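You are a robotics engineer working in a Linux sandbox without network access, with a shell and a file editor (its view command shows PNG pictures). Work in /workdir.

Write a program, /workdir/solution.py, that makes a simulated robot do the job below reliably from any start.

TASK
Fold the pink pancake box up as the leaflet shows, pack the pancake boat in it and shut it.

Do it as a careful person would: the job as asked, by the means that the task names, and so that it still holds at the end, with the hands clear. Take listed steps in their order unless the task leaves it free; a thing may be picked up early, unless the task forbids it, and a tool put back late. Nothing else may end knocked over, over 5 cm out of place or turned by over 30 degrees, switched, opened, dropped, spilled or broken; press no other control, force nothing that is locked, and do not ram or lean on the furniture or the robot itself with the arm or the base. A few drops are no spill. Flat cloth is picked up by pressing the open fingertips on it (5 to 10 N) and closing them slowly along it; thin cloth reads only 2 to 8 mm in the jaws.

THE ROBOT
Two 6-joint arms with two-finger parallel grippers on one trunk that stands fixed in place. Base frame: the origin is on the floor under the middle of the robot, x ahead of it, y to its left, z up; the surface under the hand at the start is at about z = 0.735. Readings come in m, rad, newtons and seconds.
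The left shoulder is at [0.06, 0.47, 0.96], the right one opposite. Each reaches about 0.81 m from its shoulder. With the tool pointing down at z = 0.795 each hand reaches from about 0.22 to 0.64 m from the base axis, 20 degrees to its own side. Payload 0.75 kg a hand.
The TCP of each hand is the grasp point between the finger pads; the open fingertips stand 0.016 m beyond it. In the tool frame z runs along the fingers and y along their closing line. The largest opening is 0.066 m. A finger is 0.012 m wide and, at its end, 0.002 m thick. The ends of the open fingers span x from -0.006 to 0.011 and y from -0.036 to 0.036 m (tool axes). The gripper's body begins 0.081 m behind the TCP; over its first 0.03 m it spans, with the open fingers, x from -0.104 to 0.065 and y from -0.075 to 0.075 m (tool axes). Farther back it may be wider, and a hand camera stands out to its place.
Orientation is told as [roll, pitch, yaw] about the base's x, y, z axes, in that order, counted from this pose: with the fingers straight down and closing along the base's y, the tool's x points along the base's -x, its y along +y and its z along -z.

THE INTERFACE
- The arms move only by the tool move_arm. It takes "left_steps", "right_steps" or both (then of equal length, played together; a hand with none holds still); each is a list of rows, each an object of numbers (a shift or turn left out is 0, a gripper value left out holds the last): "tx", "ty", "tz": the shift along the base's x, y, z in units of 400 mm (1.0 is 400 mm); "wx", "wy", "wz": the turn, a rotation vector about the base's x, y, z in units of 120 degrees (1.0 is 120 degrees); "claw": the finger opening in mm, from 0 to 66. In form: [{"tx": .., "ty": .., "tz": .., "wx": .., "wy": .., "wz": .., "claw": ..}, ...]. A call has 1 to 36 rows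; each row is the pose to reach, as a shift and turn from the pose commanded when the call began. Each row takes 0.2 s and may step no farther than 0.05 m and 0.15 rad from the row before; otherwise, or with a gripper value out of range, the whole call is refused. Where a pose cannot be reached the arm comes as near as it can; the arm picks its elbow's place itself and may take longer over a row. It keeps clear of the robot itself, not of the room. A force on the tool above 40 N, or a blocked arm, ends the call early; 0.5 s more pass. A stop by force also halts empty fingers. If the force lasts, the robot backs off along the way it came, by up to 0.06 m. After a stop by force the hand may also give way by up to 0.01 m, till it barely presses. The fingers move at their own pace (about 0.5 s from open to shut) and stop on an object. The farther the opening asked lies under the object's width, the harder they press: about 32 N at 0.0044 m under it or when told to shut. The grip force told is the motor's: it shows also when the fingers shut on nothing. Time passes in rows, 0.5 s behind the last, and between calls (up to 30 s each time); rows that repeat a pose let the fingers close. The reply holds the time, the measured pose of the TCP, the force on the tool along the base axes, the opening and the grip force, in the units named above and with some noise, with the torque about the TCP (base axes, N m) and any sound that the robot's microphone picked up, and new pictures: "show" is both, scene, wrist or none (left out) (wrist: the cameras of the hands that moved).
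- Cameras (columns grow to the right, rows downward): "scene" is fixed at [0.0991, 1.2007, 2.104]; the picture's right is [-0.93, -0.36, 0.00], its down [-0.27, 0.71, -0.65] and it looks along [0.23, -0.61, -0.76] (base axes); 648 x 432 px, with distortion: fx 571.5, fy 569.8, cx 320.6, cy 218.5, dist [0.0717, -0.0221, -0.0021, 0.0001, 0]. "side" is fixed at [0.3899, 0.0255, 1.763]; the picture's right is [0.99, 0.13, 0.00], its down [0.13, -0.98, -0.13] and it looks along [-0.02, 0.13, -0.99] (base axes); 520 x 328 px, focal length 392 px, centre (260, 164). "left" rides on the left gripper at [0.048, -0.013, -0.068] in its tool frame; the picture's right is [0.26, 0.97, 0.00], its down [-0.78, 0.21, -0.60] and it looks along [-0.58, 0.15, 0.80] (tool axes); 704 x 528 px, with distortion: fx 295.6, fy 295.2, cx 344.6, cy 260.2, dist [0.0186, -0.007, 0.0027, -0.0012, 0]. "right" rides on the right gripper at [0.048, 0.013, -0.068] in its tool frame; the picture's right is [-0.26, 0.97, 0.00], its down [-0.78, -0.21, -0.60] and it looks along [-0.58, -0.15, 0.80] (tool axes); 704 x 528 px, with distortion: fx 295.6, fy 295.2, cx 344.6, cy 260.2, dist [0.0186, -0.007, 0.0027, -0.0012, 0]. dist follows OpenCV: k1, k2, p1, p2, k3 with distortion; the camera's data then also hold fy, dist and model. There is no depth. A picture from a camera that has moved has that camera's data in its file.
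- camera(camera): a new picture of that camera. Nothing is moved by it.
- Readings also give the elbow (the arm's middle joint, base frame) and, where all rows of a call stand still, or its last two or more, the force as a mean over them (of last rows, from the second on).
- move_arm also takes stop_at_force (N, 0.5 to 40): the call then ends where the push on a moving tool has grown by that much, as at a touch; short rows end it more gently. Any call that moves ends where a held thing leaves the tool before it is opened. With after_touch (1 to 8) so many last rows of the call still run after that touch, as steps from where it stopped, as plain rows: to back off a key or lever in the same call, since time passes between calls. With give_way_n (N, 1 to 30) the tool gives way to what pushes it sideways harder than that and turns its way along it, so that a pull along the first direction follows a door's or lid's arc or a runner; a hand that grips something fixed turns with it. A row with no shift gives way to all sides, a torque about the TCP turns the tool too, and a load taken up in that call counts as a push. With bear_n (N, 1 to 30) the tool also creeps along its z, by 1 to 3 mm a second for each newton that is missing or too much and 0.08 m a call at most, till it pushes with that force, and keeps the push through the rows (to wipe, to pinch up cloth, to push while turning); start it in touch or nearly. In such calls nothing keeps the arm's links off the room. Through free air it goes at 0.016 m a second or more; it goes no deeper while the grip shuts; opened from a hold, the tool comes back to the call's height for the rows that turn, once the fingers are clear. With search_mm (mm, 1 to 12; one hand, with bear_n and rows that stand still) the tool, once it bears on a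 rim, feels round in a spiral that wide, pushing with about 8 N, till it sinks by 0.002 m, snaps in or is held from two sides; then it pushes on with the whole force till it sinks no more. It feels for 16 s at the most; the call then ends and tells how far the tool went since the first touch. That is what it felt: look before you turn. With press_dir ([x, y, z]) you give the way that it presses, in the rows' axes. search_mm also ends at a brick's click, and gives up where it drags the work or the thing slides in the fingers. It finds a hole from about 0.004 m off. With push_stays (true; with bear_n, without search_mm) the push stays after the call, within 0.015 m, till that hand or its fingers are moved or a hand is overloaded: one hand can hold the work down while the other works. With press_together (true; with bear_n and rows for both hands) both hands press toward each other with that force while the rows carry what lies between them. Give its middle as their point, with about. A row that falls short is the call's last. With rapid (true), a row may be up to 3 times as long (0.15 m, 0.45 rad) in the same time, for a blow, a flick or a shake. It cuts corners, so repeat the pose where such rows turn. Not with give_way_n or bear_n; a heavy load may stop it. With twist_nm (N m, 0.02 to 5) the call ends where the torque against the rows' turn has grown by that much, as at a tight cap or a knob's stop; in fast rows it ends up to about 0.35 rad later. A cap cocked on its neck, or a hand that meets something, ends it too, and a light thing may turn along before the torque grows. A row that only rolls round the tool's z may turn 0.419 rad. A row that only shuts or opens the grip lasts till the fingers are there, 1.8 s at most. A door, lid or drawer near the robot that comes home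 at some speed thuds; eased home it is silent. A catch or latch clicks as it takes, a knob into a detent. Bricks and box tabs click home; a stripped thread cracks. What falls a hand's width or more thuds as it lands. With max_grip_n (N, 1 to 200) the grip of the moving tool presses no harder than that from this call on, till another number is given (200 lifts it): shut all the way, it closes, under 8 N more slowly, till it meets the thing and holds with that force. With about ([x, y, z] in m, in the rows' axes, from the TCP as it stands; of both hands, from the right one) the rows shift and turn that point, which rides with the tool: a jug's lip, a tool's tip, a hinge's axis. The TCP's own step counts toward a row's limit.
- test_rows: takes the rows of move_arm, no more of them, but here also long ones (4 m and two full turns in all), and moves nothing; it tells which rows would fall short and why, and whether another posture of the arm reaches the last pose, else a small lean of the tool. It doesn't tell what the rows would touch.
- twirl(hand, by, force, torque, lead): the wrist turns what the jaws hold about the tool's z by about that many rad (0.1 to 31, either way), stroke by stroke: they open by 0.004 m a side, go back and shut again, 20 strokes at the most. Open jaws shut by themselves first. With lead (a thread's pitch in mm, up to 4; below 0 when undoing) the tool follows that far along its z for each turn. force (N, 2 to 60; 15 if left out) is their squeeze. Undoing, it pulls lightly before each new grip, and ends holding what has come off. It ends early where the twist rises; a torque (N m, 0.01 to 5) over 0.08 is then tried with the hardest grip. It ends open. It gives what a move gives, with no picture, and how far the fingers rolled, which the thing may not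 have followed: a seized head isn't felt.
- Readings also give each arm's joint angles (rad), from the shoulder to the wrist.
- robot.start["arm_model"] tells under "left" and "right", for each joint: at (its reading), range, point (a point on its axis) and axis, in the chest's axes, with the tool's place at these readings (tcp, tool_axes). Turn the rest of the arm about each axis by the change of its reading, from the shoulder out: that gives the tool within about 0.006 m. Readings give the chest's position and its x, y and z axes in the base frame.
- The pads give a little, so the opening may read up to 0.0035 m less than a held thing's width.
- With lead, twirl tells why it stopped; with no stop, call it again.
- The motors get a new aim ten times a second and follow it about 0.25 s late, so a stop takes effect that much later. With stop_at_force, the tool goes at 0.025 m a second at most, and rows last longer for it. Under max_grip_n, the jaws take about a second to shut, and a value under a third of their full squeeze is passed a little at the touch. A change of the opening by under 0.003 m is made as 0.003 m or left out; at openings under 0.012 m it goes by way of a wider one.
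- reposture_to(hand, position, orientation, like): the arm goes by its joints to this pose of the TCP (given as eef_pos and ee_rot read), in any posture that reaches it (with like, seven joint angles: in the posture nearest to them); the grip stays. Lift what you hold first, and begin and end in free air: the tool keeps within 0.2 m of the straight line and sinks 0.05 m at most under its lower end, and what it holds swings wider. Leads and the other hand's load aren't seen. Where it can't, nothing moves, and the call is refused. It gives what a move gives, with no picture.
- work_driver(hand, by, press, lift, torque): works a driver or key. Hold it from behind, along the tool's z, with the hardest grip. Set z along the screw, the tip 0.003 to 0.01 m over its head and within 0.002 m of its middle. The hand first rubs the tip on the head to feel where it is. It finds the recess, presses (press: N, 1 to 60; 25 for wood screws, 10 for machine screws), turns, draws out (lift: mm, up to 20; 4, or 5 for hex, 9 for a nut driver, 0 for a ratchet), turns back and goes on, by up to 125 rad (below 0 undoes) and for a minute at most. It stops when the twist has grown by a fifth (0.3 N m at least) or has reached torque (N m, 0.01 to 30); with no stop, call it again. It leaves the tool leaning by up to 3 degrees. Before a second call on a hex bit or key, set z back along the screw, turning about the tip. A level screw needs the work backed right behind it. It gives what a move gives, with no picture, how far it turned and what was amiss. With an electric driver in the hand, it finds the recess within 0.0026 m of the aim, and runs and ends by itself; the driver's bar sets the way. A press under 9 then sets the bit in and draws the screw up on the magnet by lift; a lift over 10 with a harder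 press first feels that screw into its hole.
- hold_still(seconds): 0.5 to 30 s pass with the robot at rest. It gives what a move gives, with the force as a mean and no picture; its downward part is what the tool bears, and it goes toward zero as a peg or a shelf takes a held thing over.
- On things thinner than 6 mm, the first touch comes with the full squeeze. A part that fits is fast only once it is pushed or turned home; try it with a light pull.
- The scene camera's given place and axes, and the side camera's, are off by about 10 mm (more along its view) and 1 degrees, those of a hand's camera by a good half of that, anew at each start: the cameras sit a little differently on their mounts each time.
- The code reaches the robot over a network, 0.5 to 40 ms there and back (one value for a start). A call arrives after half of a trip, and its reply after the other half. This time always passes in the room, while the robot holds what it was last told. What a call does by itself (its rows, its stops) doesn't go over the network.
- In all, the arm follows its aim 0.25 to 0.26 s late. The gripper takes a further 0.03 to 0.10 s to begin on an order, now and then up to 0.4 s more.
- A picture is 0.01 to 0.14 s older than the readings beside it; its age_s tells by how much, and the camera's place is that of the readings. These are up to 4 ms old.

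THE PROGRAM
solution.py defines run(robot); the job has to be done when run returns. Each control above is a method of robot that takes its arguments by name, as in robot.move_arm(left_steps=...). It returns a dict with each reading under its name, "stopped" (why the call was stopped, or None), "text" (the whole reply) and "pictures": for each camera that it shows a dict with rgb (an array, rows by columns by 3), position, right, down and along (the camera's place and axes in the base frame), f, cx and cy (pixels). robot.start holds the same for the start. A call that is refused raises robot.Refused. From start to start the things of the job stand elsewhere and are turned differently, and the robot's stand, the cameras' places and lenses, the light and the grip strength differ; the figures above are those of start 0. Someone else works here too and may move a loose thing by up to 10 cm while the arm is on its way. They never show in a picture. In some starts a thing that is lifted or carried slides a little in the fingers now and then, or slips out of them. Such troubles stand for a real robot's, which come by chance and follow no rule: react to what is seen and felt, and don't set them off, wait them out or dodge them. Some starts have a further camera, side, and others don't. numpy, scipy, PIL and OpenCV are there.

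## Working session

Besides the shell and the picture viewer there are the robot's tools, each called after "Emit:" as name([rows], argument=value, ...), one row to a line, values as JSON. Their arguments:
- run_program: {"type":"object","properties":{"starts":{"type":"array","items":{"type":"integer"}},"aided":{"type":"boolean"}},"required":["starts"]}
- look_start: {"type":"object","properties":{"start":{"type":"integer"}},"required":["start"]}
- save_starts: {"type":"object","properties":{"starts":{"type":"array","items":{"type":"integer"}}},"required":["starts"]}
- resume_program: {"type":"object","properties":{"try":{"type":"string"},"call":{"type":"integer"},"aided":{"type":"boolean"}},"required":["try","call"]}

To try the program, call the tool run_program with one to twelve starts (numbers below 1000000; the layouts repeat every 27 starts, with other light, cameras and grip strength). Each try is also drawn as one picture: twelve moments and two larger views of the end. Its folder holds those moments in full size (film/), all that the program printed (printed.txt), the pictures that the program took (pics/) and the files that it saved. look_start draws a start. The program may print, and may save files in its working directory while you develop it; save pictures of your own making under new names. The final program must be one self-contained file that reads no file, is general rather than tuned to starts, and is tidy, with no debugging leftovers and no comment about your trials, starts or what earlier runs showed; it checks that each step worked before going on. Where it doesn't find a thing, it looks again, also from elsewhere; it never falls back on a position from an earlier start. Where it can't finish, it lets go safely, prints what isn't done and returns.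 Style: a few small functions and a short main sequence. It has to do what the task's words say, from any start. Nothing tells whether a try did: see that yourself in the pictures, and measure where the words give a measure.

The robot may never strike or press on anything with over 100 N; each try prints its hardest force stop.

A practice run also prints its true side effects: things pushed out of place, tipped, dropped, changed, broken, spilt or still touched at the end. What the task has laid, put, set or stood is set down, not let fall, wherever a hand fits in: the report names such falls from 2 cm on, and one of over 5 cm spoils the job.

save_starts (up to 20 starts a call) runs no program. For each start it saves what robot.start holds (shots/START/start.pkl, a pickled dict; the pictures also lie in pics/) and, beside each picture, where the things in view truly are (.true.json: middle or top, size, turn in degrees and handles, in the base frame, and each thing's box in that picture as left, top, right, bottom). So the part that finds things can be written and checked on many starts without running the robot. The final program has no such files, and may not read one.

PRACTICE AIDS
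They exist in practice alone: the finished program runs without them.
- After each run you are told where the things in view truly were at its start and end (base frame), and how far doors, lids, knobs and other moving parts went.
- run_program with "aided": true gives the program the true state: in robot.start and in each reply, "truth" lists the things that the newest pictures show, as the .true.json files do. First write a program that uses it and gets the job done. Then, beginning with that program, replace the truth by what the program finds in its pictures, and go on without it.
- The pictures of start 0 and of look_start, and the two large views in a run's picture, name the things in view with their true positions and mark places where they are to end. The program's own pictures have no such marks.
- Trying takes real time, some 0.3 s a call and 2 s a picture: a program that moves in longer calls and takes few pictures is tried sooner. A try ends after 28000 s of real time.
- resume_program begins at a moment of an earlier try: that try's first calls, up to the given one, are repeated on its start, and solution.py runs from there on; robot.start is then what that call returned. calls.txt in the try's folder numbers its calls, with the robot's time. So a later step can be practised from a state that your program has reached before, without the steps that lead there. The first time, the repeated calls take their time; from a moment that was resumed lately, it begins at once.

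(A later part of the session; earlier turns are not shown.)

```bash
cd /workdir; ls; ls prog; wc -l prog/*.py; cat prog/a_core.py prog/b_see.py
```

```text
__pycache__
keep
lg.sh
lp.sh
mk.sh
pics
prog
runs
shots
sm.sh
solution.py
src
start0
tmp
a_core.py
b_see.py
c_move.py
d_fold.py
e_lid.py
f_main.py
x.py
z_dev.py
  335 prog/a_core.py
  266 prog/b_see.py
  165 prog/c_move.py
  234 prog/d_fold.py
  205 prog/e_lid.py
   80 prog/f_main.py
   12 prog/x.py
  124 prog/z_dev.py
 1421 total
"""Fold the pink pancake box, pack the pancake boat in it and shut it.

Places on the box are in mm and degrees, from the middle of its floor: u toward the lid, v to the left, z up from the table.
"""
import re
from contextlib import suppress

import cv2
import numpy as np
from scipy.ndimage import map_coordinates
from scipy.optimize import least_squares
from scipy.spatial.transform import Rotation

MM = 1e-3
UP = np.array([0.0, 0.0, 1.0])
TABLE = 0.735


class Mishap(Exception):
    """A step went wrong and may be tried again."""


class Unfinished(Exception):
    """The job cannot be finished."""


# ---------------------------------------------------------------- geometry

inv, norm = np.linalg.inv, np.linalg.norm


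def unit(v):
    return v / norm(v, axis=-1, keepdims=True)


def heading(angle):
    return np.array([np.cos(np.radians(angle)), np.sin(np.radians(angle)), 0])


def rotation(vec):
    return cv2.Rodrigues(np.asarray(vec, float))[0]


def frame(R=np.eye(3), p=(0, 0, 0)):
    T = np.eye(4)
    T[:3, :3], T[:3, 3] = R, p
    return T


def twist(x):
    return frame(rotation(x[:3]), x[3:6])


def hinge(axis, point, angle):
    R = rotation(np.multiply(axis, angle))
    return frame(R, point - R @ point)


def about(axis, point, angle):
    return hinge(axis, np.array(point) * MM, np.radians(angle))


def shift(u=0, v=0, z=0):
    return frame(p=np.array([u, v, z]) * MM)


def flat(u, v, yaw=0):
    return shift(u, v) @ about(UP, (0, 0, 0), yaw)


def yaw_of(pose):
    return np.degrees(np.arctan2(-pose[0, 1], pose[1, 1]))


def apply(T, points):
    return np.asarray(points) @ T[:3, :3].T + T[:3, 3]


def gap(A, B):
    """Shift and turn that lead from pose A to pose B."""
    return B[:3, 3] - A[:3, 3], Rotation.from_matrix(B[:3, :3] @ A[:3, :3].T).as_rotvec()


def near(A, B, distance, angle):
    move, turn = gap(A, B)
    return norm(move) < distance * MM and norm(turn) < np.radians(angle)


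def blend(A, B, k):
    move, turn = gap(A, B)
    return frame(rotation(turn * k) @ A[:3, :3], A[:3, 3] + move * k)


def raised(pose, height):
    return shift(z=height) @ pose


def lifted(pose, height):
    return raised(pose, max(0, height - pose[2, 3] / MM))


# ---------------------------------------------------------------- arms

DOWN = np.diag([-1.0, 1.0, -1.0])
TIP = np.array([3.4, 0.0, 16.0]) * MM                       # between the fingertips, in the tool's frame
JOINTS = [0, 1, 3, 4, 5, 6]
SLACK = np.array([1, 1.2, 1.5, 4, 3, 6]) * MM               # per joint, rad: changes too small to chase,
DROOP = np.array([0, -14.7, -8.7, 0, 0, 0]) * MM            # sag under the arm's weight,
DEAD_BAND = np.array([3.1, 11.8, 8.2, 2.2, 3, 2.8]) * MM    # and lag from friction
STIFFNESS = np.array([70, 240, 230, 30, 100, 10])           # N m / rad


def hand(u, v, z, spin=0, lean=0, toward=0):
    """Fingertip pose: the wrist leans toward the heading `toward`."""
    R = rotation(np.radians(lean) * heading(toward + 90)) @ rotation(np.radians(spin) * UP) @ DOWN
    return frame(R, np.array([u, v, z]) * MM)


def mirrored(arm, u, v, z, spin=0, lean=0, toward=0):
    """A pose given for the left hand, or its mirror image for the right one."""
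    return hand(u, arm.side * v, z, arm.side * spin, lean, arm.side * toward)


def finger(pose, side, claw):
    """Hand pose that puts the inner edge of one fingertip (side +1 or -1 along the tool's y) at `pose`."""
    return pose @ shift(v=-side * claw / 2)


def at(pose, push=(0, 0, 0), claw=None):
    """A waypoint: the pose, the force to push with there, and the opening (as before if left out)."""
    return pose if isinstance(pose, tuple) else (pose, np.array(push, float), claw)


class Arm:
    """One arm, with a model of its soft joints. Poses are those of the point between the fingertips."""

    def __init__(self, name, start):
        model, chest, picture = start["arm_model"][name], np.array(start["chest position"]), start["pictures"][name]
        self.name, self.side = name, 1 if name == "left" else -1
        self.axes = unit(np.array(model["axis"])[JOINTS])
        self.points = np.array(model["point"])[JOINTS] + chest
        self.limits = np.array(model["range"])[JOINTS]
        self.q0 = np.array(model["at"])[JOINTS]
        R = Rotation.from_matrix(np.transpose(model["tool_axes"])).as_matrix()
        self.tip0 = frame(R, model["tcp"] + chest + R @ TIP)
        self.base, self.zero = frame(p=-TABLE * UP), np.zeros(6)
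        self.read(start)
        R = Rotation.from_matrix(np.transpose([picture["right"], picture["down"], picture["along"]])).as_matrix()
        self.mount = inv(self.chain(self.q)[0]) @ frame(R, picture["position"])
        self.balance = white_balance(picture["rgb"])
        self.aim, self.trim, self.claw, self.holding = self.q, np.zeros(6), 66, False
        self.relax()

    def relax(self):
        self.goal, self.way, self.push = self.pose(), np.zeros(6), np.zeros(3)

    def chain(self, q):
        """Fingertip pose and Jacobian at these joint angles."""
        T, axes, points = np.eye(4), [], []
        for axis, point, angle in zip(self.axes, self.points, q - self.q0):
            axes.append(T[:3, :3] @ axis)
            points.append(apply(T, point))
            T = T @ hinge(axis, point, angle)
        T = T @ self.tip0
        return T, np.hstack([np.cross(axes, T[:3, 3] - points), axes]).T

    def solve(self, goal, q):
        for _ in range(40):
            T, J = self.chain(q)
            miss = np.concatenate(gap(T, goal))
            if np.abs(miss).max() < 1e-5:
                return q
            step = np.linalg.solve(J.T @ J + 1e-6 * np.eye(6), J.T @ miss)
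            q = q + step / max(1, np.abs(step).max() / 0.3)
        return None

    def read(self, reply):
        R = Rotation.from_euler("xyz", reply[self.name + "_ee_rot"]).as_matrix() @ DOWN
        q = np.array(reply[self.name + "_joint angles"])[JOINTS]
        exact = self.solve(frame(R, reply[self.name + "_eef_pos"] + R @ TIP), q)
        self.q = q if exact is None else exact
        self.width = reply[self.name + "_width"] / MM

    def pose(self):
        return self.base @ self.chain(self.q + self.zero)[0]

    def reaches(self, pose):
        """Whether the elbow stays bent and the shoulder clear of its stop."""
        wrist = apply(inv(self.base) @ pose, [0, 0, -0.216]) - self.points[1]
        return np.arccos(min(1, norm(wrist) / 0.606)) + min(0, np.arcsin(unit(wrist)[2])) > np.radians(12.3)

    def joints(self, goal, start):
        q = self.solve(inv(self.base) @ goal, start + self.zero)
        if q is None or np.any(np.abs(q - self.zero - self.limits.mean(1)) > np.ptp(self.limits, axis=1) / 2 - 0.03):
            raise Mishap(f"the {self.name} hand cannot reach {goal[:3, 3].round(3)}")
        return q - self.zero

    def lag(self, q):
        """How far the aim must lead the joints to hold them at q with the wanted push."""
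        T, J = self.chain(q)
        lever = J[2] + np.cross(J[3:].T, -0.16 * T[:3, 2])[:, 2]
        load = np.array([1, lever[1] / -0.4, lever[2] / -0.265, 1, 1, 1])
        return load * (DROOP + DEAD_BAND * self.way) + J[:3].T @ self.push / STIFFNESS

    def trace(self, waypoints, speed):
        """Rows through waypoints, at most `speed` mm apart and easing into the last."""
        path = [(self.goal, self.push, self.claw)]
        for left, point in enumerate(waypoints, 1 - len(waypoints)):
            (A, a, c), (B, b, d) = path[-1], at(point)
            d = c if d is None else d
            move, turn = map(norm, gap(A, B))
            count = np.ceil(max(move / MM / speed, turn / min(0.1, 0.012 * speed), norm(b - a) / 4, abs(d - c) / 20, 1e-6))
            steps = np.arange(1, count + 1)
            if left == 0 and move / count > 6 * MM:
                steps = np.r_[steps[:-1], count - 0.4, count - 0.12, count]
            path += [(blend(A, B, k), a + (b - a) * k, c + (d - c) * k) for k in steps / count]
        return path[1:]

    def follows(self, waypoints):
        """Whether the joints can follow the waypoints without the wrist going straight."""
        chain = [self.q]
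        try:
            for pose, _, _ in self.trace(waypoints, 25):
                chain.append(self.joints(pose, chain[-1]))
        except Mishap:
            return False
        return min(q[4] for q in chain) > min(0.17, self.q[4] - 0.03)

    def lead(self, path):
        """Joint aims and openings that follow a path of (pose, push, claw)."""
        chain = [self.joints(self.goal, self.q) if self.push.any() else self.q]
        for pose, _, _ in path:
            chain.append(self.joints(pose, chain[-1]))
        q, aims = chain[0], []
        for last, wanted, (self.goal, self.push, self.claw) in zip(chain, chain[1:], path):
            moving = np.abs(wanted - q) > SLACK
            self.way = np.where(moving, np.sign(wanted - q), self.way)
            self.trim = self.trim * np.exp(-np.abs(wanted - last) / 0.1)
            q = np.where(moving, wanted, q)
            aims.append((wanted + self.lag(wanted) + self.trim, self.claw))
        return aims

    def learn(self, before):
        """Trim the aims by how far the joints really trail them."""
        surprise = self.aim - self.q - self.lag(self.q) - self.trim
        telling = ((self.q - before) * self.way > MM) | (surprise * self.way > 0)
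        self.trim = np.clip(self.trim + 0.8 * surprise * telling, -0.015, 0.015)

    def rows(self, aims):
        tcp = frame(p=-TIP)
        first, rows = self.chain(self.aim)[0] @ tcp, []
        for aim, claw in aims:
            move, turn = gap(first, self.chain(aim)[0] @ tcp)
            values = np.r_[move / 0.4, turn / np.radians(120), np.clip(claw, 0, 66)]
            rows.append(dict(zip(("tx", "ty", "tz", "wx", "wy", "wz", "claw"), values.tolist())))
        return rows


class Rig:
    """Both arms, and what is known of the box: its pose and the angles of the creases that have been worked."""

    def __init__(self, robot):
        self.robot, self.clicks = robot, 0
        self.arms = self.left, self.right = Arm("left", robot.start), Arm("right", robot.start)
        self.box, self.angles = np.eye(4), {}

    def other(self, arm):
        return self.right if arm is self.left else self.left

    def note(self, reply):
        self.clicks += reply["text"].count("click")
        for arm in self.arms:
            arm.read(reply)
        return reply["stopped"] or next((key for key in reply if "out of reach" in key), None)

    def sync(self, arm):
        """Order the arm to where it is, so that later shifts count from a known aim."""
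        for _ in range(3):
            arm.aim = arm.q + DROOP
            tcp = arm.chain(arm.aim)[0] @ frame(p=-TIP)
            turn = Rotation.from_matrix(tcp[:3, :3] @ DOWN).as_euler("xyz")
            if not self.note(self.robot.reposture_to(hand=arm.name, position=tcp[:3, 3].tolist(), orientation=turn.tolist(), like=np.insert(arm.aim, 2, 0).tolist())):
                return

    def play(self, aims, **options):
        """Send joint aims, 36 rows a call."""
        while aims:
            count = min(36, max(map(len, aims.values())))
            part = {arm: (a + a[-1:] * count)[:count] for arm, a in aims.items()}
            stop = self.note(self.robot.move_arm(**{arm.name + "_steps": arm.rows(a) for arm, a in part.items()}, **options))
            if stop:
                aims = self.after_stop(stop, aims)
                continue
            for arm in part:
                arm.aim = part[arm][-1][0]
            aims = {arm: a[count:] for arm, a in aims.items() if a[count:]}

    def after_stop(self, stop, aims):
        """A stop drops both arms' aims. Gives the rows left, if card only sprang out of fingers that were not to hold it."""
        aims = {arm: aims.get(arm, [(arm.aim, arm.claw)]) for arm in self.arms}
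        sprung = re.search(r"row (\d+) \((\w+) hand\): the held thing left", stop)
        for arm in self.arms:
            self.sync(arm)
        if sprung and not getattr(self, sprung[2]).holding:
            aims = {arm: a[min(int(sprung[1]), len(a)) - 1:] for arm, a in aims.items()}
            return {arm: [((arm.aim + a[0][0]) / 2, a[0][1])] + a for arm, a in aims.items()}
        for arm in self.arms:
            arm.relax()
        raise Mishap(stop)

    def move(self, paths, speed=25, free=True):
        """Lead hands through waypoints; `free` tells that they end touching nothing."""
        before = {arm: arm.q for arm in paths}
        self.play({arm: arm.lead(arm.trace(waypoints, speed)) for arm, waypoints in paths.items()})
        for arm in paths:
            arm.holding &= arm.claw == 0
            if free and not arm.push.any():
                arm.learn(before[arm])

    def settle(self, arm):
        """Creep until the fingertips are where they should be."""
        for _ in range(3):
            if not near(arm.pose(), arm.goal, 1.2, 10):
                self.move({arm: [arm.goal]})

    def grip(self, arm, claw, **options):
        arm.claw, arm.holding = claw, arm.holding and claw == 0
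        self.play({arm: [(arm.aim, claw)] * 3}, **options)

    def wait(self, seconds):
        self.note(self.robot.hold_still(seconds=seconds))

    def look(self, arm):
        return View(self.robot.camera(camera=arm.name)["pictures"][arm.name], arm)


# ---------------------------------------------------------------- the box's shape

CARD = 3.0


def symmetric(points):
    return points + [(u, -v) for u, v in points[::-1]]


def panel_table():
    """The blank's panels: the one each hangs on, a point of its crease, the heading it reaches to, and its outline."""
    table = {"floor": (None, (0, 0), 0, symmetric([(-59, 98.2), (59, 98.2)])),
             "front": ("floor", (-59, 0), 180, symmetric([(-107, 4), (-116.8, 10.5), (-116.8, 95), (-59, 95)])),
             "back": ("floor", (59, 0), 0, symmetric([(59, 95), (117.1, 95)])),
             "lid": ("back", (117.1, 0), 0, symmetric([(117.1, 86.9), (231.8, 86.9)])),
             "tuck": ("lid", (231.8, 0), 0, symmetric([(231.8, 82.5), (260, 82.5), (272, 79.4), (280.4, 71), (283.5, 59.5)]))}
    ear = [(61.5, 95), (61.5, 145), (65, 149.5), (99, 149.5), (113, 124), (115, 95)]
    wing = [(120, 86.9), (121, 96), (128, 107), (142, 119), (168, 135.5), (207.5, 135.5), (225, 86.9)]
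    for side, s in (("left ", 1), ("right ", -1)):
        for name, parent, outline in (("front ear", "front", [(-u, v) for u, v in ear]), ("back ear", "back", ear), ("wing", "lid", wing),
                                      ("wall", "floor", [(-60, 98.2), (-60, 156.3), (60, 156.3), (60, 98.2)]),
                                      ("rim", side + "wall", [(-58, 156.3), (-58, 163.1), (58, 163.1), (58, 156.3)]),
                                      ("lining", side + "rim", [(-56, 163.1), (-53, 219.5), (53, 219.5), (56, 163.1)])):
            table[side + name] = (parent, (0, s * outline[0][1]), s * 90, [(u, s * v) for u, v in outline])
    return table


def dense(outline):
    """An outline as points about 12 mm apart, in m."""
    corners = np.array([(u, v, 0) for u, v in outline])
    return np.concatenate([np.linspace(a, b, 1 + int(norm(b - a) / 12), endpoint=False) for a, b in zip(corners, np.roll(corners, -1, 0))]) * MM


PANELS = {name: (parent, np.cross(heading(out), UP), (*point, CARD / 2), dense(outline)) for name, (parent, point, out, outline) in panel_table().items()}
LOCKED = 90                                                 # a crease at exactly this angle is held by the tabs
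CUT = [[(-116.8, 10.5), (-116.8, 95)], [(-115, 95), (-113, 124), (-99, 149.5), (-65, 149.5)],
       [(-56, 163), (-53, 218.5), (-43, 218.5)], [(-19, 218.5), (19, 218.5)], [(43, 218.5), (53, 218.5), (56, 163)],
       [(65, 149.5), (99, 149.5), (113, 124), (114.5, 104)], [(128, 107), (142, 119), (168, 135.5), (207.5, 135.5), (225, 87)],
       [(233, 82.5), (260, 82.5), (272, 79.4), (280.4, 71), (283.5, 59.5), (283.5, 0)],
       [(20, 89), (42, 89)], [(-42, 89), (-20, 89)], [(42, 93.5), (20, 93.5)], [(-20, 93.5), (-42, 93.5)]]


def panel_poses(box, angles):
    poses = {None: box}
    for name, (parent, axis, point, _) in PANELS.items():
        poses[name] = poses[parent] @ about(axis, point, angles[name]) if name in angles else poses[parent]
    return {name: poses[name] for name in PANELS}


def blank_edges():
    """Points on the flat blank's cut edges, each with the way along the edge and the way out of the card."""
    rows = []
    for line in CUT:
        for a, b in zip(np.array(line[:-1]), np.array(line[1:])):
            n, t = max(1, int(norm(b - a) / 6)), unit(b - a)
            for k in range(n):
                u, v = a + (b - a) * (k + 0.5) / n
                rows += [[[u, s * v, CARD], [t[0], s * t[1], 0], [-t[1], s * t[0], 0]] for s in (1, -1)]
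    return np.array(rows) * MM


def finger_edges(width):
    """The same for the fingers as their camera sees them, about the point between the tips."""
    rows, w = [], width / 2 - 0.2
    for s in (1, -1):
        for k in np.linspace(4, 35, 10):
            rows.append([[4.9 + 0.202 * k, s * (w + 2.3 + 0.433 * k), -k], [0.202, s * 0.433, -1], [1, s, 0]])
            rows.append([[-4.9 - 0.359 * k, s * (w + 0.099 * k), -k], [-0.359, s * 0.099, -1], [-1, -s, 0]])
        rows += [[[x, s * w, 0], [1, 0, 0], [0, -s, 1]] for x in np.linspace(-3, 3, 6)]
    return np.array(rows) * MM


# ---------------------------------------------------------------- seeing

WOOD = np.array([1.33, 1.0, 0.63])


def white_balance(rgb):
    """Gains that give the table top its usual colour."""
    pixels = cv2.blur(rgb, (5, 5)).reshape(-1, 3) + 1.0
    pixels = pixels[pixels[:, 0] > np.percentile(pixels[:, 0], 45)]
    ratios = pixels / pixels[:, 1:2]
    return (WOOD / np.median(ratios[ratios[:, 2] < np.percentile(ratios[:, 2], 35)], 0)).astype(np.float32)


def ramp(x, low, high):
    return np.clip((x - low) / (high - low), 0, 1)


class View:
    """A hand camera's picture without lens distortion and colour cast. Dark grey may hide the box, so it tells nothing."""

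    def __init__(self, picture, arm):
        self.K = np.array([[picture["f"], 0, picture["cx"]], [0, picture.get("fy", picture["f"]), picture["cy"]], [0, 0, 1]])
        straight = cv2.undistort(picture["rgb"], self.K, np.array(picture.get("dist", np.zeros(5)), float))
        self.rgb = cv2.GaussianBlur(straight.astype(np.float32), (0, 0), 0.8) * arm.balance + 1
        self.camera, self.q, self.width = arm.pose() @ arm.mount, arm.q, arm.width
        r, g, b = cv2.split(self.rgb)
        coloured = ramp(r / g, 1.12, 1.2) * ramp(r, 55, 75)
        self.known = np.maximum(coloured, ramp(g, 115, 140))
        self.pink = coloured * ramp(b / g, 0.72, 0.84)
        near_card, near_ground = (cv2.dilate(np.uint8(share > 0.6), np.ones((15, 15))) for share in (self.pink, self.known - self.pink))
        self.border = near_card * near_ground

    def pixels(self, points):
        """Where points of the camera's frame show."""
        return (points @ self.K.T)[..., :2] / np.maximum(points[..., 2:], MM)

    def silhouette(self, poses):
        mask, seen_from = np.zeros(self.pink.shape, np.uint8), inv(self.camera)
        for name, pose in poses.items():
            T = seen_from @ pose
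            points = apply(T, PANELS[name][3] + (T[:3, 2] @ T[:3, 3] < 0) * CARD * MM * UP)
            points = points[points[:, 2] > 25 * MM]
            if len(points) > 2:
                cv2.fillPoly(mask, [np.int32(self.pixels(points) * 16)], 1, shift=4)
        return mask

    def misfit(self, poses, size):
        """Card that is expected but not seen (+) or seen but not expected (-), in squares of `size` pixels.

        In the smallest squares only the card's border counts, so that pink things behind it do not pull."""
        wrong = (self.known * self.silhouette(poses) - self.pink) * (self.border if size < 8 else 1)
        return cv2.GaussianBlur(cv2.resize(wrong, None, fx=1 / size, fy=1 / size, interpolation=cv2.INTER_AREA), (3, 3), 0).ravel()


def align(views, model, spread, sizes=(16, 16, 16, 8, 8, 4, 4, 4, 4)):
    """The unknowns (mm and degrees, each within about `spread` of zero) with which the model's panels best cover what is pink."""
    def misfit(x):
        poses = model(x)
        return np.concatenate([view.misfit(poses, size) for view in views])
    x, prior = np.zeros(len(spread)), np.diag(np.power(spread, -2.0))
    for size in sizes:
        J = np.stack([(misfit(x + d) - misfit(x - d)) * 2 / size for d in np.eye(len(x)) * size / 4], 1)
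        x -= np.linalg.solve(J.T @ J * size / 3 + prior, J.T @ misfit(x) * size / 3 + prior @ x)
    return x


def agreement(views, box, angles):
    """The share of the box's silhouette that is pink."""
    poses = panel_poses(box, angles)
    masks = [view.silhouette(poses) for view in views]
    return sum(np.sum(m * v.pink) for m, v in zip(masks, views)) / max(10000, sum(np.sum(m * v.known) for m, v in zip(masks, views)))


def search_box(views, angles):
    """The place on the table at which the box covers the most pink and the least else."""
    grid = np.array([(u, v, 0) for u in range(-108, 290, 18) for v in range(-207, 220, 18)]) * MM
    points = np.array([apply(pose, point) for name, pose in panel_poses(np.eye(4), angles).items() for point in grid
                       if cv2.pointPolygonTest(np.float32(PANELS[name][3][:, :2]), point[:2], False) > 0])
    places = [flat(x, y, yaw) for x in range(200, 540, 20) for y in range(-240, 440, 20) for yaw in range(-90, 91, 10)]
    score = np.zeros(len(places))
    for view in views:
        votes, seen_from = 2 * view.pink - view.known, inv(view.camera)
        for k, place in enumerate(places):
            column, row = view.pixels(apply(seen_from @ place, points)).T
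            score[k] += map_coordinates(votes, [row, column], order=0).sum()
    return places[score.argmax()]


def fit_box(views, box, angles, worked=()):
    """The box's pose and angles that agree best with the pictures; those of the creases just `worked` may be far off."""
    def unpack(x):
        return box @ flat(*x[:3]), {**angles, **{name: angles[name] + change for name, change in zip(loose, x[3:])}}
    loose = [name for name in angles if name in worked or angles[name] != LOCKED]
    spread = [20, 20, 10] + [25 if name in worked else 4 for name in loose]
    return unpack(align(views, lambda x: panel_poses(*unpack(x)), spread))


def measure(views, box, before, expected):
    """The box's pose and angles after a step that may have brought creases to the `expected` angles, or not."""
    def cost(box, angles):
        poses = panel_poses(box, angles)
        return sum(np.sum(view.misfit(poses, 8) ** 2) for view in views) + 0.1 * sum(abs(angles[name] - expected[name]) for name in expected)

    def fit(start):
        place, angles = fit_box(views, box, start, expected)
        for name in expected:
            angles = min([angles] + [{**angles, name: expected[name] + change} for change in range(-110, 61, 10)], key=lambda a: cost(place, a))
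        return fit_box(views, place, angles, expected)
    starts = [{**before, **expected}] + [{**dict.fromkeys(expected, 0), **before}] * bool(expected)
    return min(map(fit, starts), key=lambda found: cost(*found))


def spot_boat(view, floor=0):
    """The boat's pose from its row of three cream blobs on orange pancakes, or None. It stands `floor` mm over the table."""
    x, y = np.meshgrid(np.arange(200, 760), np.arange(-520, 420), indexing="ij")
    plan = view.pixels(apply(inv(view.camera), np.stack([x, y, np.full(x.shape, floor + 33)], -1) * MM))
    r, g, b = cv2.split(cv2.remap(view.rgb, plan.astype(np.float32), None, cv2.INTER_LINEAR) + 1)
    orange = cv2.blur(np.float32((r > 1.37 * g) & (b < 0.75 * g)), (33, 33))
    _, _, stats, middles = cv2.connectedComponentsWithStats(np.uint8((b > 0.78 * g) & (r < 1.25 * g) & (g > 80)))
    blobs = [m[::-1] + (200, -520) for m, s in zip(middles, stats) if 130 < s[4] < 600 and orange[int(m[1]), int(m[0])] > 0.35]
    for a in blobs:
        for c in blobs:
            middle = (a + c) / 2
            if a[1] < c[1] and 78 < norm(c - a) < 102 and any(norm(blob - middle) < 5 for blob in blobs):
                return flat(*middle, np.degrees(np.arctan2(*(c - a)[::-1])))
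    return None


def match_edges(view, camera, edges, reach, contrast):
    """Search across each expected edge; gives the edge points that show, their pixels and normals."""
    points = edges[:, 0]
    spot, ahead, outside = (view.pixels(apply(inv(camera), p)) for p in (points, points + edges[:, 1], points + edges[:, 2]))
    normal = unit((ahead - spot)[:, ::-1] * (1, -1) + 1e-9)
    normal *= np.sign(np.sum(normal * (outside - spot), 1))[:, None]
    offsets = np.arange(-reach - 3, reach + 3.1, 0.5)
    line = spot[:, None] + normal[:, None] * offsets[:, None]
    colours = np.stack([map_coordinates(view.rgb[..., k], [line[..., 1], line[..., 0]], order=1, cval=np.nan) for k in range(3)], -1)
    slope = np.abs(colours[:, 5:-7] - colours[:, 7:-5]).max(-1)
    score = np.nan_to_num(slope * (contrast(colours[:, :-12], colours[:, 12:]) > 15))
    best, rows = np.clip(score.argmax(1), 1, score.shape[1] - 2), np.arange(len(points))
    a, b, c = (slope[rows, best + k] for k in (-1, 0, 1))
    offset = offsets[6:-6][best] + np.clip(0.25 * (a - c) / np.minimum(a - 2 * b + c, -1e-6), -0.5, 0.5)
    seen = (score[rows, best] > 4) & np.isfinite(offset)
    return points[seen], (spot + normal * offset[:, None])[seen], normal[seen]


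def card_step(inside, outside):
    r, g, b = np.moveaxis(inside, -1, 0)
    return (b - outside[..., 2]) * (b > 0.8 * g) * (r > 1.1 * g) * (r > 72) * (outside[..., 0] > 62)


def finger_step(inside, outside):
    return (outside[..., 0] - inside[..., 0]) * (inside.max(-1) < 122)


def edge_misfit(view, camera, match):
    points, pixels, normals = match
    return np.sum((view.pixels(apply(inv(camera), points)) - pixels) * normals, 1)


class Calibration:
    """Finds an arm's place, joint zeros and camera seat from pictures of the flat blank and the fingers."""
    SPREAD = np.r_[[0.03] * 2, 0.1, [0.03] * 3, [0.002, 0.01, 0.01, 0.03, 0.03, 0.04], [0.008] * 3, [0.005] * 3]

    def __init__(self, arm, box):
        self.arm, self.box, self.base, self.mount = arm, box, inv(box) @ arm.base, arm.mount
        self.x, self.views = np.r_[np.zeros(6), arm.zero, np.zeros(6)], []

    def unpack(self, x):
        return twist(x[:6]) @ self.base, x[6:12], self.mount @ twist(x[12:])

    def cost(self, x, scale):
        base, zero, mount = self.unpack(x)
        parts = [(edge_misfit(view, base @ self.arm.chain(view.q + zero)[0] @ mount, card), edge_misfit(view, mount, fingers)) for view, card, fingers in self.views]
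        r = np.concatenate(sum(parts, ())) / scale
        return np.r_[np.sign(r) * np.sqrt(np.log1p(r * r)) * 0.5, x / self.SPREAD]

    def add(self, view):
        """Take in a picture; gives how many edge points of it agree with the others."""
        def blank(x):
            return view.camera @ twist(np.r_[np.radians(x[:3]), x[3:] * MM]) @ inv(view.camera) @ self.box
        camera = inv(blank(align([view], lambda x: panel_poses(blank(x), {}), [4, 4, 4, 20, 20, 20], (32,) * 4 + (16, 16, 8, 8, 4)))) @ view.camera
        arm, edges = self.arm, blank_edges()
        self.views.append(None)
        for reach, scale in ((20, 20), (10, 4), (5, 1), (3, 0.5)):
            self.views[-1] = view, match_edges(view, camera, edges, min(reach, 6), card_step), match_edges(view, arm.mount, finger_edges(view.width), reach, finger_step)
            self.x = least_squares(self.cost, self.x, x_scale=self.SPREAD, max_nfev=12, args=(scale,)).x
            base, arm.zero, arm.mount = self.unpack(self.x)
            arm.base = self.box @ base
            camera = inv(self.box) @ arm.pose() @ arm.mount
        arm.goal = arm.pose()
        return np.sum(np.abs(edge_misfit(view, camera, self.views[-1][1])) < 1)
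```

```bash
cd /workdir; cat prog/c_move.py prog/d_fold.py
```

```text
# ---------------------------------------------------------------- getting about

FLAT_PLACE, BEND_PLACE, TRAY_PLACE = flat(298, 0), flat(322, 45), flat(372, 0)


def route(arm, pose, claw, height=85):
    """Waypoints over the walls to a pose; the hand turns at that end of the way which is farther out."""
    A, B = lifted(arm.goal, height), lifted(pose, height)
    spot = max(A, B, key=lambda T: arm.side * T[1, 3])[:3, 3]
    for via in [[]] * int(near(A, B, 2000, 125)) + [[mirrored(arm, 0, 0, 0, 0, lean, toward)] for lean, toward in ((20, 90), (5, 90), (20, 30))]:
        way = [A] + [frame(T[:3, :3], spot) for T in (A, *via, B)] + [at(B, claw=claw), pose]
        if arm.follows(way):
            return way
    raise Mishap(f"the {arm.name} hand finds no way to {pose[:3, 3].round(3)}")


def travel(rig, arm, pose, claw, height=85):
    """Go to a pose given in the box's frame."""
    rig.move({arm: route(arm, rig.box @ pose, claw, height)})
    rig.settle(arm)


def placed(rig, waypoints):
    return [(rig.box @ pose, rig.box[:3, :3] @ push, claw) for pose, push, claw in map(at, waypoints)]


def work(rig, arm, waypoints, speed):
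    """Work on the card with one hand while the other, if it holds the card, braces against its pushes."""
    path, other = arm.trace(placed(rig, waypoints), speed), rig.other(arm)
    aims = {arm: arm.lead(path)}
    if other.push.any() and (other.push[:2].any() or any(push[:2].any() for _, push, _ in path)):
        aims[other] = other.lead([(other.goal, np.r_[-0.7 * push[:2], other.push[2]], other.claw) for _, push, _ in path])
    rig.play(aims)


def both(rig, waypoints, speed):
    """Lead the hands along mirrored ways, so that their pushes on the box cancel."""
    rig.move({arm: placed(rig, waypoints(arm)) for arm in rig.arms}, speed, free=False)


def hold(rig, arm, pose, force=16, claw=0, height=85):
    """Pin the card to the table."""
    travel(rig, arm, raised(pose, 6), claw, height)
    rig.move({arm: placed(rig, [pose, at(pose, -force * UP)])}, 4)


def check_pinch(arm):
    if not 1 < arm.width < 15:
        raise Mishap(f"the {arm.name} hand missed the card")
    arm.holding = True


def pinch(rig, arm, pose, claw, height=85):
    """Slide the open fingers over the card's edge and shut them on its faces."""
    travel(rig, arm, pose @ shift(z=-45), claw, height)
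    work(rig, arm, [pose], 10)
    rig.grip(arm, 0)
    check_pinch(arm)


def bring_back(rig, arm, place=TRAY_PLACE):
    """Slide the box back to its place with the hand that pinches it."""
    if not near(rig.box, place, 6, 2.5):
        rig.move({arm: [place @ inv(rig.box) @ arm.goal]}, 8, free=False)
        rig.box = place


def let_go(rig, arm, claw=36, back=50):
    """Stop pushing, open, and draw the fingers back along themselves."""
    rig.move({arm: [arm.goal, at(arm.goal, claw=claw), arm.goal, arm.goal @ shift(z=-back)]}, 12, free=False)


def leave(rig, arm, height=85):
    rig.move({arm: [arm.goal, lifted(arm.goal, height)]}, free=False)


# ---------------------------------------------------------------- keeping track of the box

LOOKOUT = (-15, 150, 150, -90, 20, 90)
CALIBRATION_VIEWS = [(20, 120, 150, 0, 20, 130), (0, 130, 90, -60, 25, 90), (20, 122, 110, -110, 10, 60), (-30, 150, 60, -40, 35, 100),
                     (30, 120, 100, 10, 35, 60), (-20, 110, 130, -20, 25, 170), (60, 120, 110, -125, 30, 110), (10, 124, 70, -70, 0, 0)]


def beside(box, arm, view):
    """A pose for looking, as near the box as the arm gets with ease."""
    x, y = box[:2, 3] / MM
    return flat(np.clip(x, 300, 360), arm.side * np.clip(arm.side * y, -45, 230)) @ mirrored(arm, *view)


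def free_arms(rig):
    return [arm for arm in rig.arms if not arm.push.any()]


def find_box(rig):
    """Search the table for the box, from where the hands are and then from other places."""
    for y in (None, 0, 200, -150):
        if y is not None:
            rig.move({arm: route(arm, beside(flat(320, y), arm, (0, 150, 250, -45, 15, 110)), 66, 250) for arm in free_arms(rig)})
        views = [rig.look(arm) for arm in free_arms(rig)]
        box, angles = fit_box(views, search_box(views, rig.angles), rig.angles)
        if agreement(views, box, angles) > 0.75:
            rig.box = box
            return
    raise Unfinished("the box is not to be seen")


def inspect(rig, expected=()):
    """Look at the box with the free hands and measure its pose and folds; `expected` holds the angles just worked for."""
    for _ in range(2):
        rig.move({arm: route(arm, beside(rig.box, arm, LOOKOUT), 66) for arm in free_arms(rig)})
        views = [rig.look(arm) for arm in free_arms(rig)]
        box, angles = measure(views, rig.box, rig.angles, dict(expected))
        if agreement(views, box, angles) > 0.75:
            rig.box, rig.angles = box, angles
            return
        find_box(rig)
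    raise Unfinished("the box does not look as it should")


def calibrate(rig):
    """Tie both arms to the flat blank; gives how many pictures agreed, for the arm with fewer."""
    fits, counts = [Calibration(arm, rig.box) for arm in rig.arms], []
    rig.move({arm: route(arm, beside(rig.box, arm, CALIBRATION_VIEWS[0]), 66, 150) for arm in rig.arms})
    for view in CALIBRATION_VIEWS:
        rig.move({arm: [beside(rig.box, arm, view)] for arm in rig.arms})
        counts.append([fit.add(rig.look(fit.arm)) for fit in fits])
    as_read = [inv(arm.base) @ rig.box for arm in rig.arms]
    rig.box = flat(*np.mean([[*T[:2, 3] / MM, yaw_of(T)] for T in as_read], 0))
    for arm, T in zip(rig.arms, as_read):
        arm.base = rig.box @ inv(T)
        arm.goal = arm.pose()
    return np.sum(np.array(counts) > 30, 0).min()


def drag(rig, goal):
    """Press a fingertip of each hand on the flat card and slide it to a place."""
    def touch(arm, box, spot):
        x, y, _ = box[:3, 3] / MM + box[:3, :3] @ (spot[0], arm.side * spot[1], 0)
        return mirrored(arm, x, arm.side * y, 4, 0, 28, np.interp(x, [320, 450], [90, 125]))
    ways = {}
    for arm in rig.arms:
        for spot in ((0, 125), (40, 125), (-40, 125), (-20, 195), (-40, 210), (40, 70), (-35, 70)):
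            way = [touch(arm, blend(rig.box, goal, k), spot) for k in np.linspace(0, 1, 8)]
            if all(arm.reaches(pose) and pose[0, 3] > 0.25 for pose in way):
                ways.setdefault(arm, way)
    if not ways:
        raise Unfinished("the box is out of reach")
    rig.move({arm: route(arm, raised(way[0], 6), 0) for arm, way in ways.items()})
    press, paths = -6 * UP, {}
    for arm, way in ways.items():
        pull = press + 2.7 * unit(gap(way[0], way[-1])[0])
        paths[arm] = [way[0], at(way[0], press), *(at(pose, pull) for pose in way), at(way[-1], press), way[-1], raised(way[-1], 4)]
    rig.move(paths, 8, free=False)


def slide(rig, goal):
    for _ in range(9):
        if near(rig.box, goal, 6, 2.5):
            return
        move, turn = map(norm, gap(rig.box, goal))
        drag(rig, blend(rig.box, goal, min(1 + 3 * MM / (move + 0.125 * turn), 0.14 / move)))
        inspect(rig)
    raise Unfinished("the blank does not slide to where both hands reach it")


# ---------------------------------------------------------------- folding the tray

class Crease:
    """A level crease through (u, v); its flap reaches `length` toward the heading `out`. Stiffness is in N m / rad."""

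    def __init__(self, u, v, out, length, stiffness, claw=50, spin=0, lean=25, skew=0):
        self.point, self.out, self.length, self.stiffness = np.array([u, v, 1.0]), out, length, stiffness
        self.claw, self.spin, self.lean, self.toward = claw, spin, lean, out + skew

    def along(self, angle):
        return heading(self.out) * np.cos(np.radians(angle)) + UP * np.sin(np.radians(angle))

    def spring(self, radius, angle):
        """The force that holds the flap at this angle."""
        return self.stiffness / MM * min(np.radians(angle), 0.42 * np.radians(angle) + 0.1) / radius * self.along(angle + 90)

    def pad(self, radius, angle, lean, claw=None):
        """Pose with the tip of the outer finger on the flap."""
        pose = hand(*(self.point + radius * self.along(angle)), self.spin, lean, self.toward)
        return finger(pose, np.sign(pose[:3, 1] @ self.along(0)), claw or self.claw)

    def under(self, radius, angle, push=(0, 0, 0)):
        """Waypoint with that finger behind the flap; the other one closes up as the flap goes over."""
        claw = np.interp(angle, [60, 130], [self.claw, 24])
        return at(self.pad(radius, angle, self.lean + angle / 12, claw), push, claw)


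def prise(rig, arm, crease):
    """Bear on a flat flap's cut edge with one fingertip and lift it until the crease takes a set."""
    def edge(off, angle):
        return crease.pad(crease.length + off, angle, 5)

    def bear(angle):
        return at(edge(-1, angle), -8 * crease.along(angle) + min(1.5, angle / 12) * crease.along(angle + 90))
    travel(rig, arm, raised(edge(5, 0), 6), crease.claw)
    touch = [at(raised(edge(5, 0), -1), -3 * UP), at(raised(edge(-1, 0), -1), -2 * UP - 3 * crease.along(0))]
    work(rig, arm, touch + [bear(a) for a in range(0, 43, 3)] + [bear(42)] * 5, 2)
    work(rig, arm, [edge(1, 42), edge(9, 37)], 4)


def overfold(rig, arm, crease, top):
    """With a finger under a flap, lay it over and hold it there, so that it springs back to upright."""
    def bend(angle):
        depth, ahead = np.interp(angle, [30, 90], [18, 11]), np.interp(angle, [30, 80], [32, 0])
        return crease.under(crease.length - depth, angle, crease.spring(crease.length - 11, angle + ahead))
    work(rig, arm, [bend(a) for a in range(20, 129, 12)], 6)
    work(rig, arm, [bend(a) for a in np.linspace(132, top, 6)], 2)
    rig.wait(8)
    work(rig, arm, [crease.under(crease.length - 11, a) for a in range(top - 15, 60, -15)] + [crease.under(crease.length + 20, 65)], 10)


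def fold_back_ear(rig, arm):
    other, ear = rig.other(arm), Crease(82, 95 * arm.side, 90 * arm.side, 54.5, 0.06)
    hold(rig, other, finger(hand(82, -68 * arm.side, 3.3), arm.side, 56), claw=56)
    if rig.angles.get(arm.name + " back ear", 0) < 12:
        prise(rig, arm, ear)
    travel(rig, arm, ear.pad(65.5, 20, 26), ear.claw)
    work(rig, arm, [ear.under(60.5, 5), ear.under(49.5, 6)], 6)
    overfold(rig, arm, ear, 166)
    leave(rig, other)


def bend_back(rig, arm):
    """Take the back wall by its standing ear and crease it, so that it stays off the table."""
    def grip(angle):
        return about([0, -1, 0], [59, 0, 1.5], angle) @ mirrored(arm, 89, 95, 36.5, 0, 28, 0)
    other, wall = rig.other(arm), Crease(59, 0, 0, 58, 0.5)
    slide(rig, BEND_PLACE)
    hold(rig, other, mirrored(other, -10, 30, 4, 0, 30, 90))
    inspect(rig, {"back": rig.angles.get("back", 0)})
    rest = max(0, rig.angles["back"])
    travel(rig, arm, shift(v=-7 * arm.side) @ grip(rest), 50)
    work(rig, arm, [at(grip(rest), claw=20)], 4)
    rig.grip(arm, 0)
    check_pinch(arm)
    work(rig, arm, [at(grip(a), 0.9 * norm(wall.spring(46, a + 12)) * wall.along(a + 140)) for a in np.linspace(rest + 10, 84, 10)], 5)
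    rig.wait(8)
    work(rig, arm, [grip(a) for a in (72, 60, 48)], 6)
    let_go(rig, arm, 30, 45)
    leave(rig, other)


def fold_front(rig, arm):
    """Rock the blank on its back crease, slip a finger under the front wall, pin the floor and lay the wall over."""
    def press(u, z):
        return mirrored(other, u, 15, z, 90, 25, 100)

    def rocker(change):
        return press(*(back.point + 48 * back.along(rig.angles["back"] + change) + 2.5 * UP)[::2])
    other, back = rig.other(arm), Crease(59, 0, 0, 58, 0.5)
    front = Crease(-59, 45 * arm.side, 180, 57.8, 0.36, claw=64, spin=-90 * arm.side, lean=22, skew=-25 * arm.side)
    travel(rig, arm, front.pad(64, 14, 12), front.claw)
    if rig.angles.get("front", 0) < 25:
        travel(rig, other, rocker(20), 0)
        work(rig, other, [rocker(-13)], 4)
        work(rig, arm, [front.pad(55, 17, 18), front.under(43, 15)], 4)
        work(rig, other, [rocker(10), press(22, 35)], 8)
    hold(rig, other, press(22, 4), 19, 0, min(85, other.goal[2, 3] / MM))
    overfold(rig, arm, front, 153)
    leave(rig, other)


def fold_front_ear(rig, arm):
    """Hold the front wall leaning out, lead its ear round with one finger and squeeze it against the wall."""
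    def peg(angle, claw):
        u, v, _ = (-59, 95, 0) + 32 * heading(90 - angle)
        return at(about([0, 1, 0], [-59, 0, 1.5], -7) @ mirrored(arm, u - claw / 2, v - 4, 34, -90, np.interp(angle, [-60, 90], [10, 28]), 90), claw=claw)
    other = rig.other(arm)
    grip = mirrored(other, -59, 52, 32, -90, 28, 90)
    pinch(rig, other, grip, 36)
    bring_back(rig, other)
    work(rig, other, [at(about([0, 1, 0], [-59, 0, 1.5], -8) @ grip, -10 * UP)], 3)
    inspect(rig, {"front": 82})
    travel(rig, arm, peg(-95, 0)[0], 0)
    work(rig, arm, [peg(a, np.clip(a + 30, 0, 48)) for a in range(-80, 121, 20)], 6)
    work(rig, arm, [peg(135, 30), peg(150, 20), peg(165, 10)], 3)
    rig.wait(7)
    work(rig, arm, [peg(150, 24), peg(120, 44), peg(95, 50), peg(65, 50)], 8)
    leave(rig, arm)
    let_go(rig, other)


def hold_back(rig, arm):
    """Take the back wall by its ear, stand it up and bear down on it."""
    def grip(angle):
        return about([0, -1, 0], [59, 0, 1.5], angle - 90) @ mirrored(arm, 19, 95, 31.5, -180, 40, 180)
    rest = rig.angles["back"]
    travel(rig, arm, shift(v=-5 * arm.side) @ grip(rest), 50, 95)
    work(rig, arm, [at(grip(rest), claw=20)], 4)
    rig.grip(arm, 0)
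    check_pinch(arm)
    bring_back(rig, arm, flat(0, 28 * arm.side) @ TRAY_PLACE)
    work(rig, arm, [at(grip(a), -np.interp(a, [30, 60, 90], [4, 13, 17]) * UP) for a in np.linspace(rest, 90, 9)], 4)
    rig.angles["back"] = 89


def lid_frame(angle):
    """Turns what is given for the upright lid to where it is when shut by `angle`."""
    return about([0, -1, 0], [59, 0, 59.6], angle)


def set_lid_back(rig, arm):
    """Bend the lid back, so that a hand has room over the box."""
    def touch(angle):
        return mirrored(arm, *(lid_frame(angle) @ shift(52, 50, 163))[:3, 3] / MM, 0, 28, 170)
    travel(rig, arm, touch(12), 0, 150)
    work(rig, arm, [touch(-10), touch(-25), at(touch(-45), [2, 0, -1])], 6)
    rig.wait(5)
    work(rig, arm, [touch(-15), touch(12)], 10)


def upright(arm, v, z, lean=0, claw=0):
    """Waypoint for the side wall with the inner fingertip at (v, z); the hand leans away from the lid."""
    pose = about([0, 1, 0], [-14, 0, z], -12) @ mirrored(arm, -14, v, z, 0, lean, 90)
    return at(finger(pose, -arm.side, claw), claw=claw)


def hold_side(rig, arm):
    """Pinch a finished side wall and bear down on it."""
    pose = upright(arm, 95, 25)[0]
    pinch(rig, arm, pose, 28, 70)
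    bring_back(rig, arm)
    work(rig, arm, [at(pose, -15 * UP)], 3)


def lift_side(rig, arm):
    """Prise up the flap's end, reach under it and bend the whole flap off the table."""
    side = Crease(-10, 98.2 * arm.side, 90 * arm.side, 120, 0.13)
    prise(rig, arm, Crease(-10, 160 * arm.side, 90 * arm.side, 58.5, 0.06))
    arc = [at(side.pad(np.interp(a, [0, 60], [110, 92]), a, 35), side.spring(100, a)) for a in range(8, 65, 8)]
    work(rig, arm, [side.pad(135, 8, 30), side.pad(128, 2, 30), side.pad(110, 2, 30), *arc], 6)
    rig.wait(3)
    work(rig, arm, [side.pad(95, 45, 35), side.pad(100, 25, 35), side.pad(150, 20, 35)], 10)


ROLL = [(228, 32, 45, 20), (185, 38, 48, 26), (164, 55, 52, 48), (146, 70, 55, 64), (124, 82, 55, 66), (100, 86, 55, 66), (80, 85, 55, 66), (65, 77, 50, 66),
        (58, 65, 38, 59), (56, 55, 26, 51), (57, 46, 12, 44), (61, 38, 3, 39), (66, 27, 0, 34), (68, 20, 0, 32), (71, 14, 0, 29)]


def roll_side(rig, arm):
    """Stand the outer wall up, roll the inner wall down over the ears and squeeze it lightly, so that its tabs find the slots."""
    way, clicks = [upright(arm, *step) for step in ROLL], rig.clicks
    travel(rig, arm, way[0][0], way[0][2])
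    work(rig, arm, way, 5)
    work(rig, arm, [upright(arm, 82, 14, 0, 18), upright(arm, 89, 14, 0, 12)], 3)
    rig.grip(arm, 0)
    for force in (13, 17, 10):
        if rig.clicks == clicks:
            work(rig, arm, [upright(arm, 89, 14, 0, 12)] * 3, 3)
            rig.grip(arm, 0, max_grip_n=force)
            work(rig, arm, [upright(arm, 95.5, 14), at(upright(arm, 95.5, 11)[0], -8 * UP)], 1.5)
            rig.wait(1)
    rig.grip(arm, 14, max_grip_n=200)
    let_go(rig, arm, 24, 62)


def press_tabs(rig, arm):
    top = mirrored(arm, -20, 91, 61, -90, 15, 180)
    travel(rig, arm, raised(top, 7), 0, 70)
    work(rig, arm, [at(top, -15 * UP)], 2)
    rig.wait(8)
    work(rig, arm, [top, raised(top, 20), shift(0, 50 * arm.side, 30) @ top], 10)


def side_angles(arm, wall, rim, lining):
    return {arm.name + " wall": wall, arm.name + " rim": rim, arm.name + " lining": lining}


def fold_side(rig, arm):
    other = rig.other(arm)
    if rig.angles.get(other.name + " wall", 0) > 75:
        hold_side(rig, other)
    else:
        hold_back(rig, other)
    inspect(rig)
    if rig.angles.get("lid", 0) > -10:
        set_lid_back(rig, arm)
        inspect(rig, {"lid": -17})
    if rig.angles.get(arm.name + " wall", 0) < 15:
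        lift_side(rig, arm)
        inspect(rig, side_angles(arm, 25, 4, 14))
    if rig.angles[arm.name + " wall"] < 15 or rig.angles["back"] < 80 or rig.angles["lid"] > -10:
        raise Mishap(f"the {arm.name} flap, the back wall or the lid is not ready")
    clicks = rig.clicks
    roll_side(rig, arm)
    inspect(rig, side_angles(arm, 90, 90, 90))
    if rig.angles[arm.name + " wall"] > 75:
        press_tabs(rig, arm)
    if rig.clicks == clicks:
        raise Mishap(f"the {arm.name} tabs did not click")
    let_go(rig, other, 30, 42)
    rig.angles.update(dict.fromkeys(("front", "back", arm.name + " front ear", arm.name + " back ear"), LOCKED))
```

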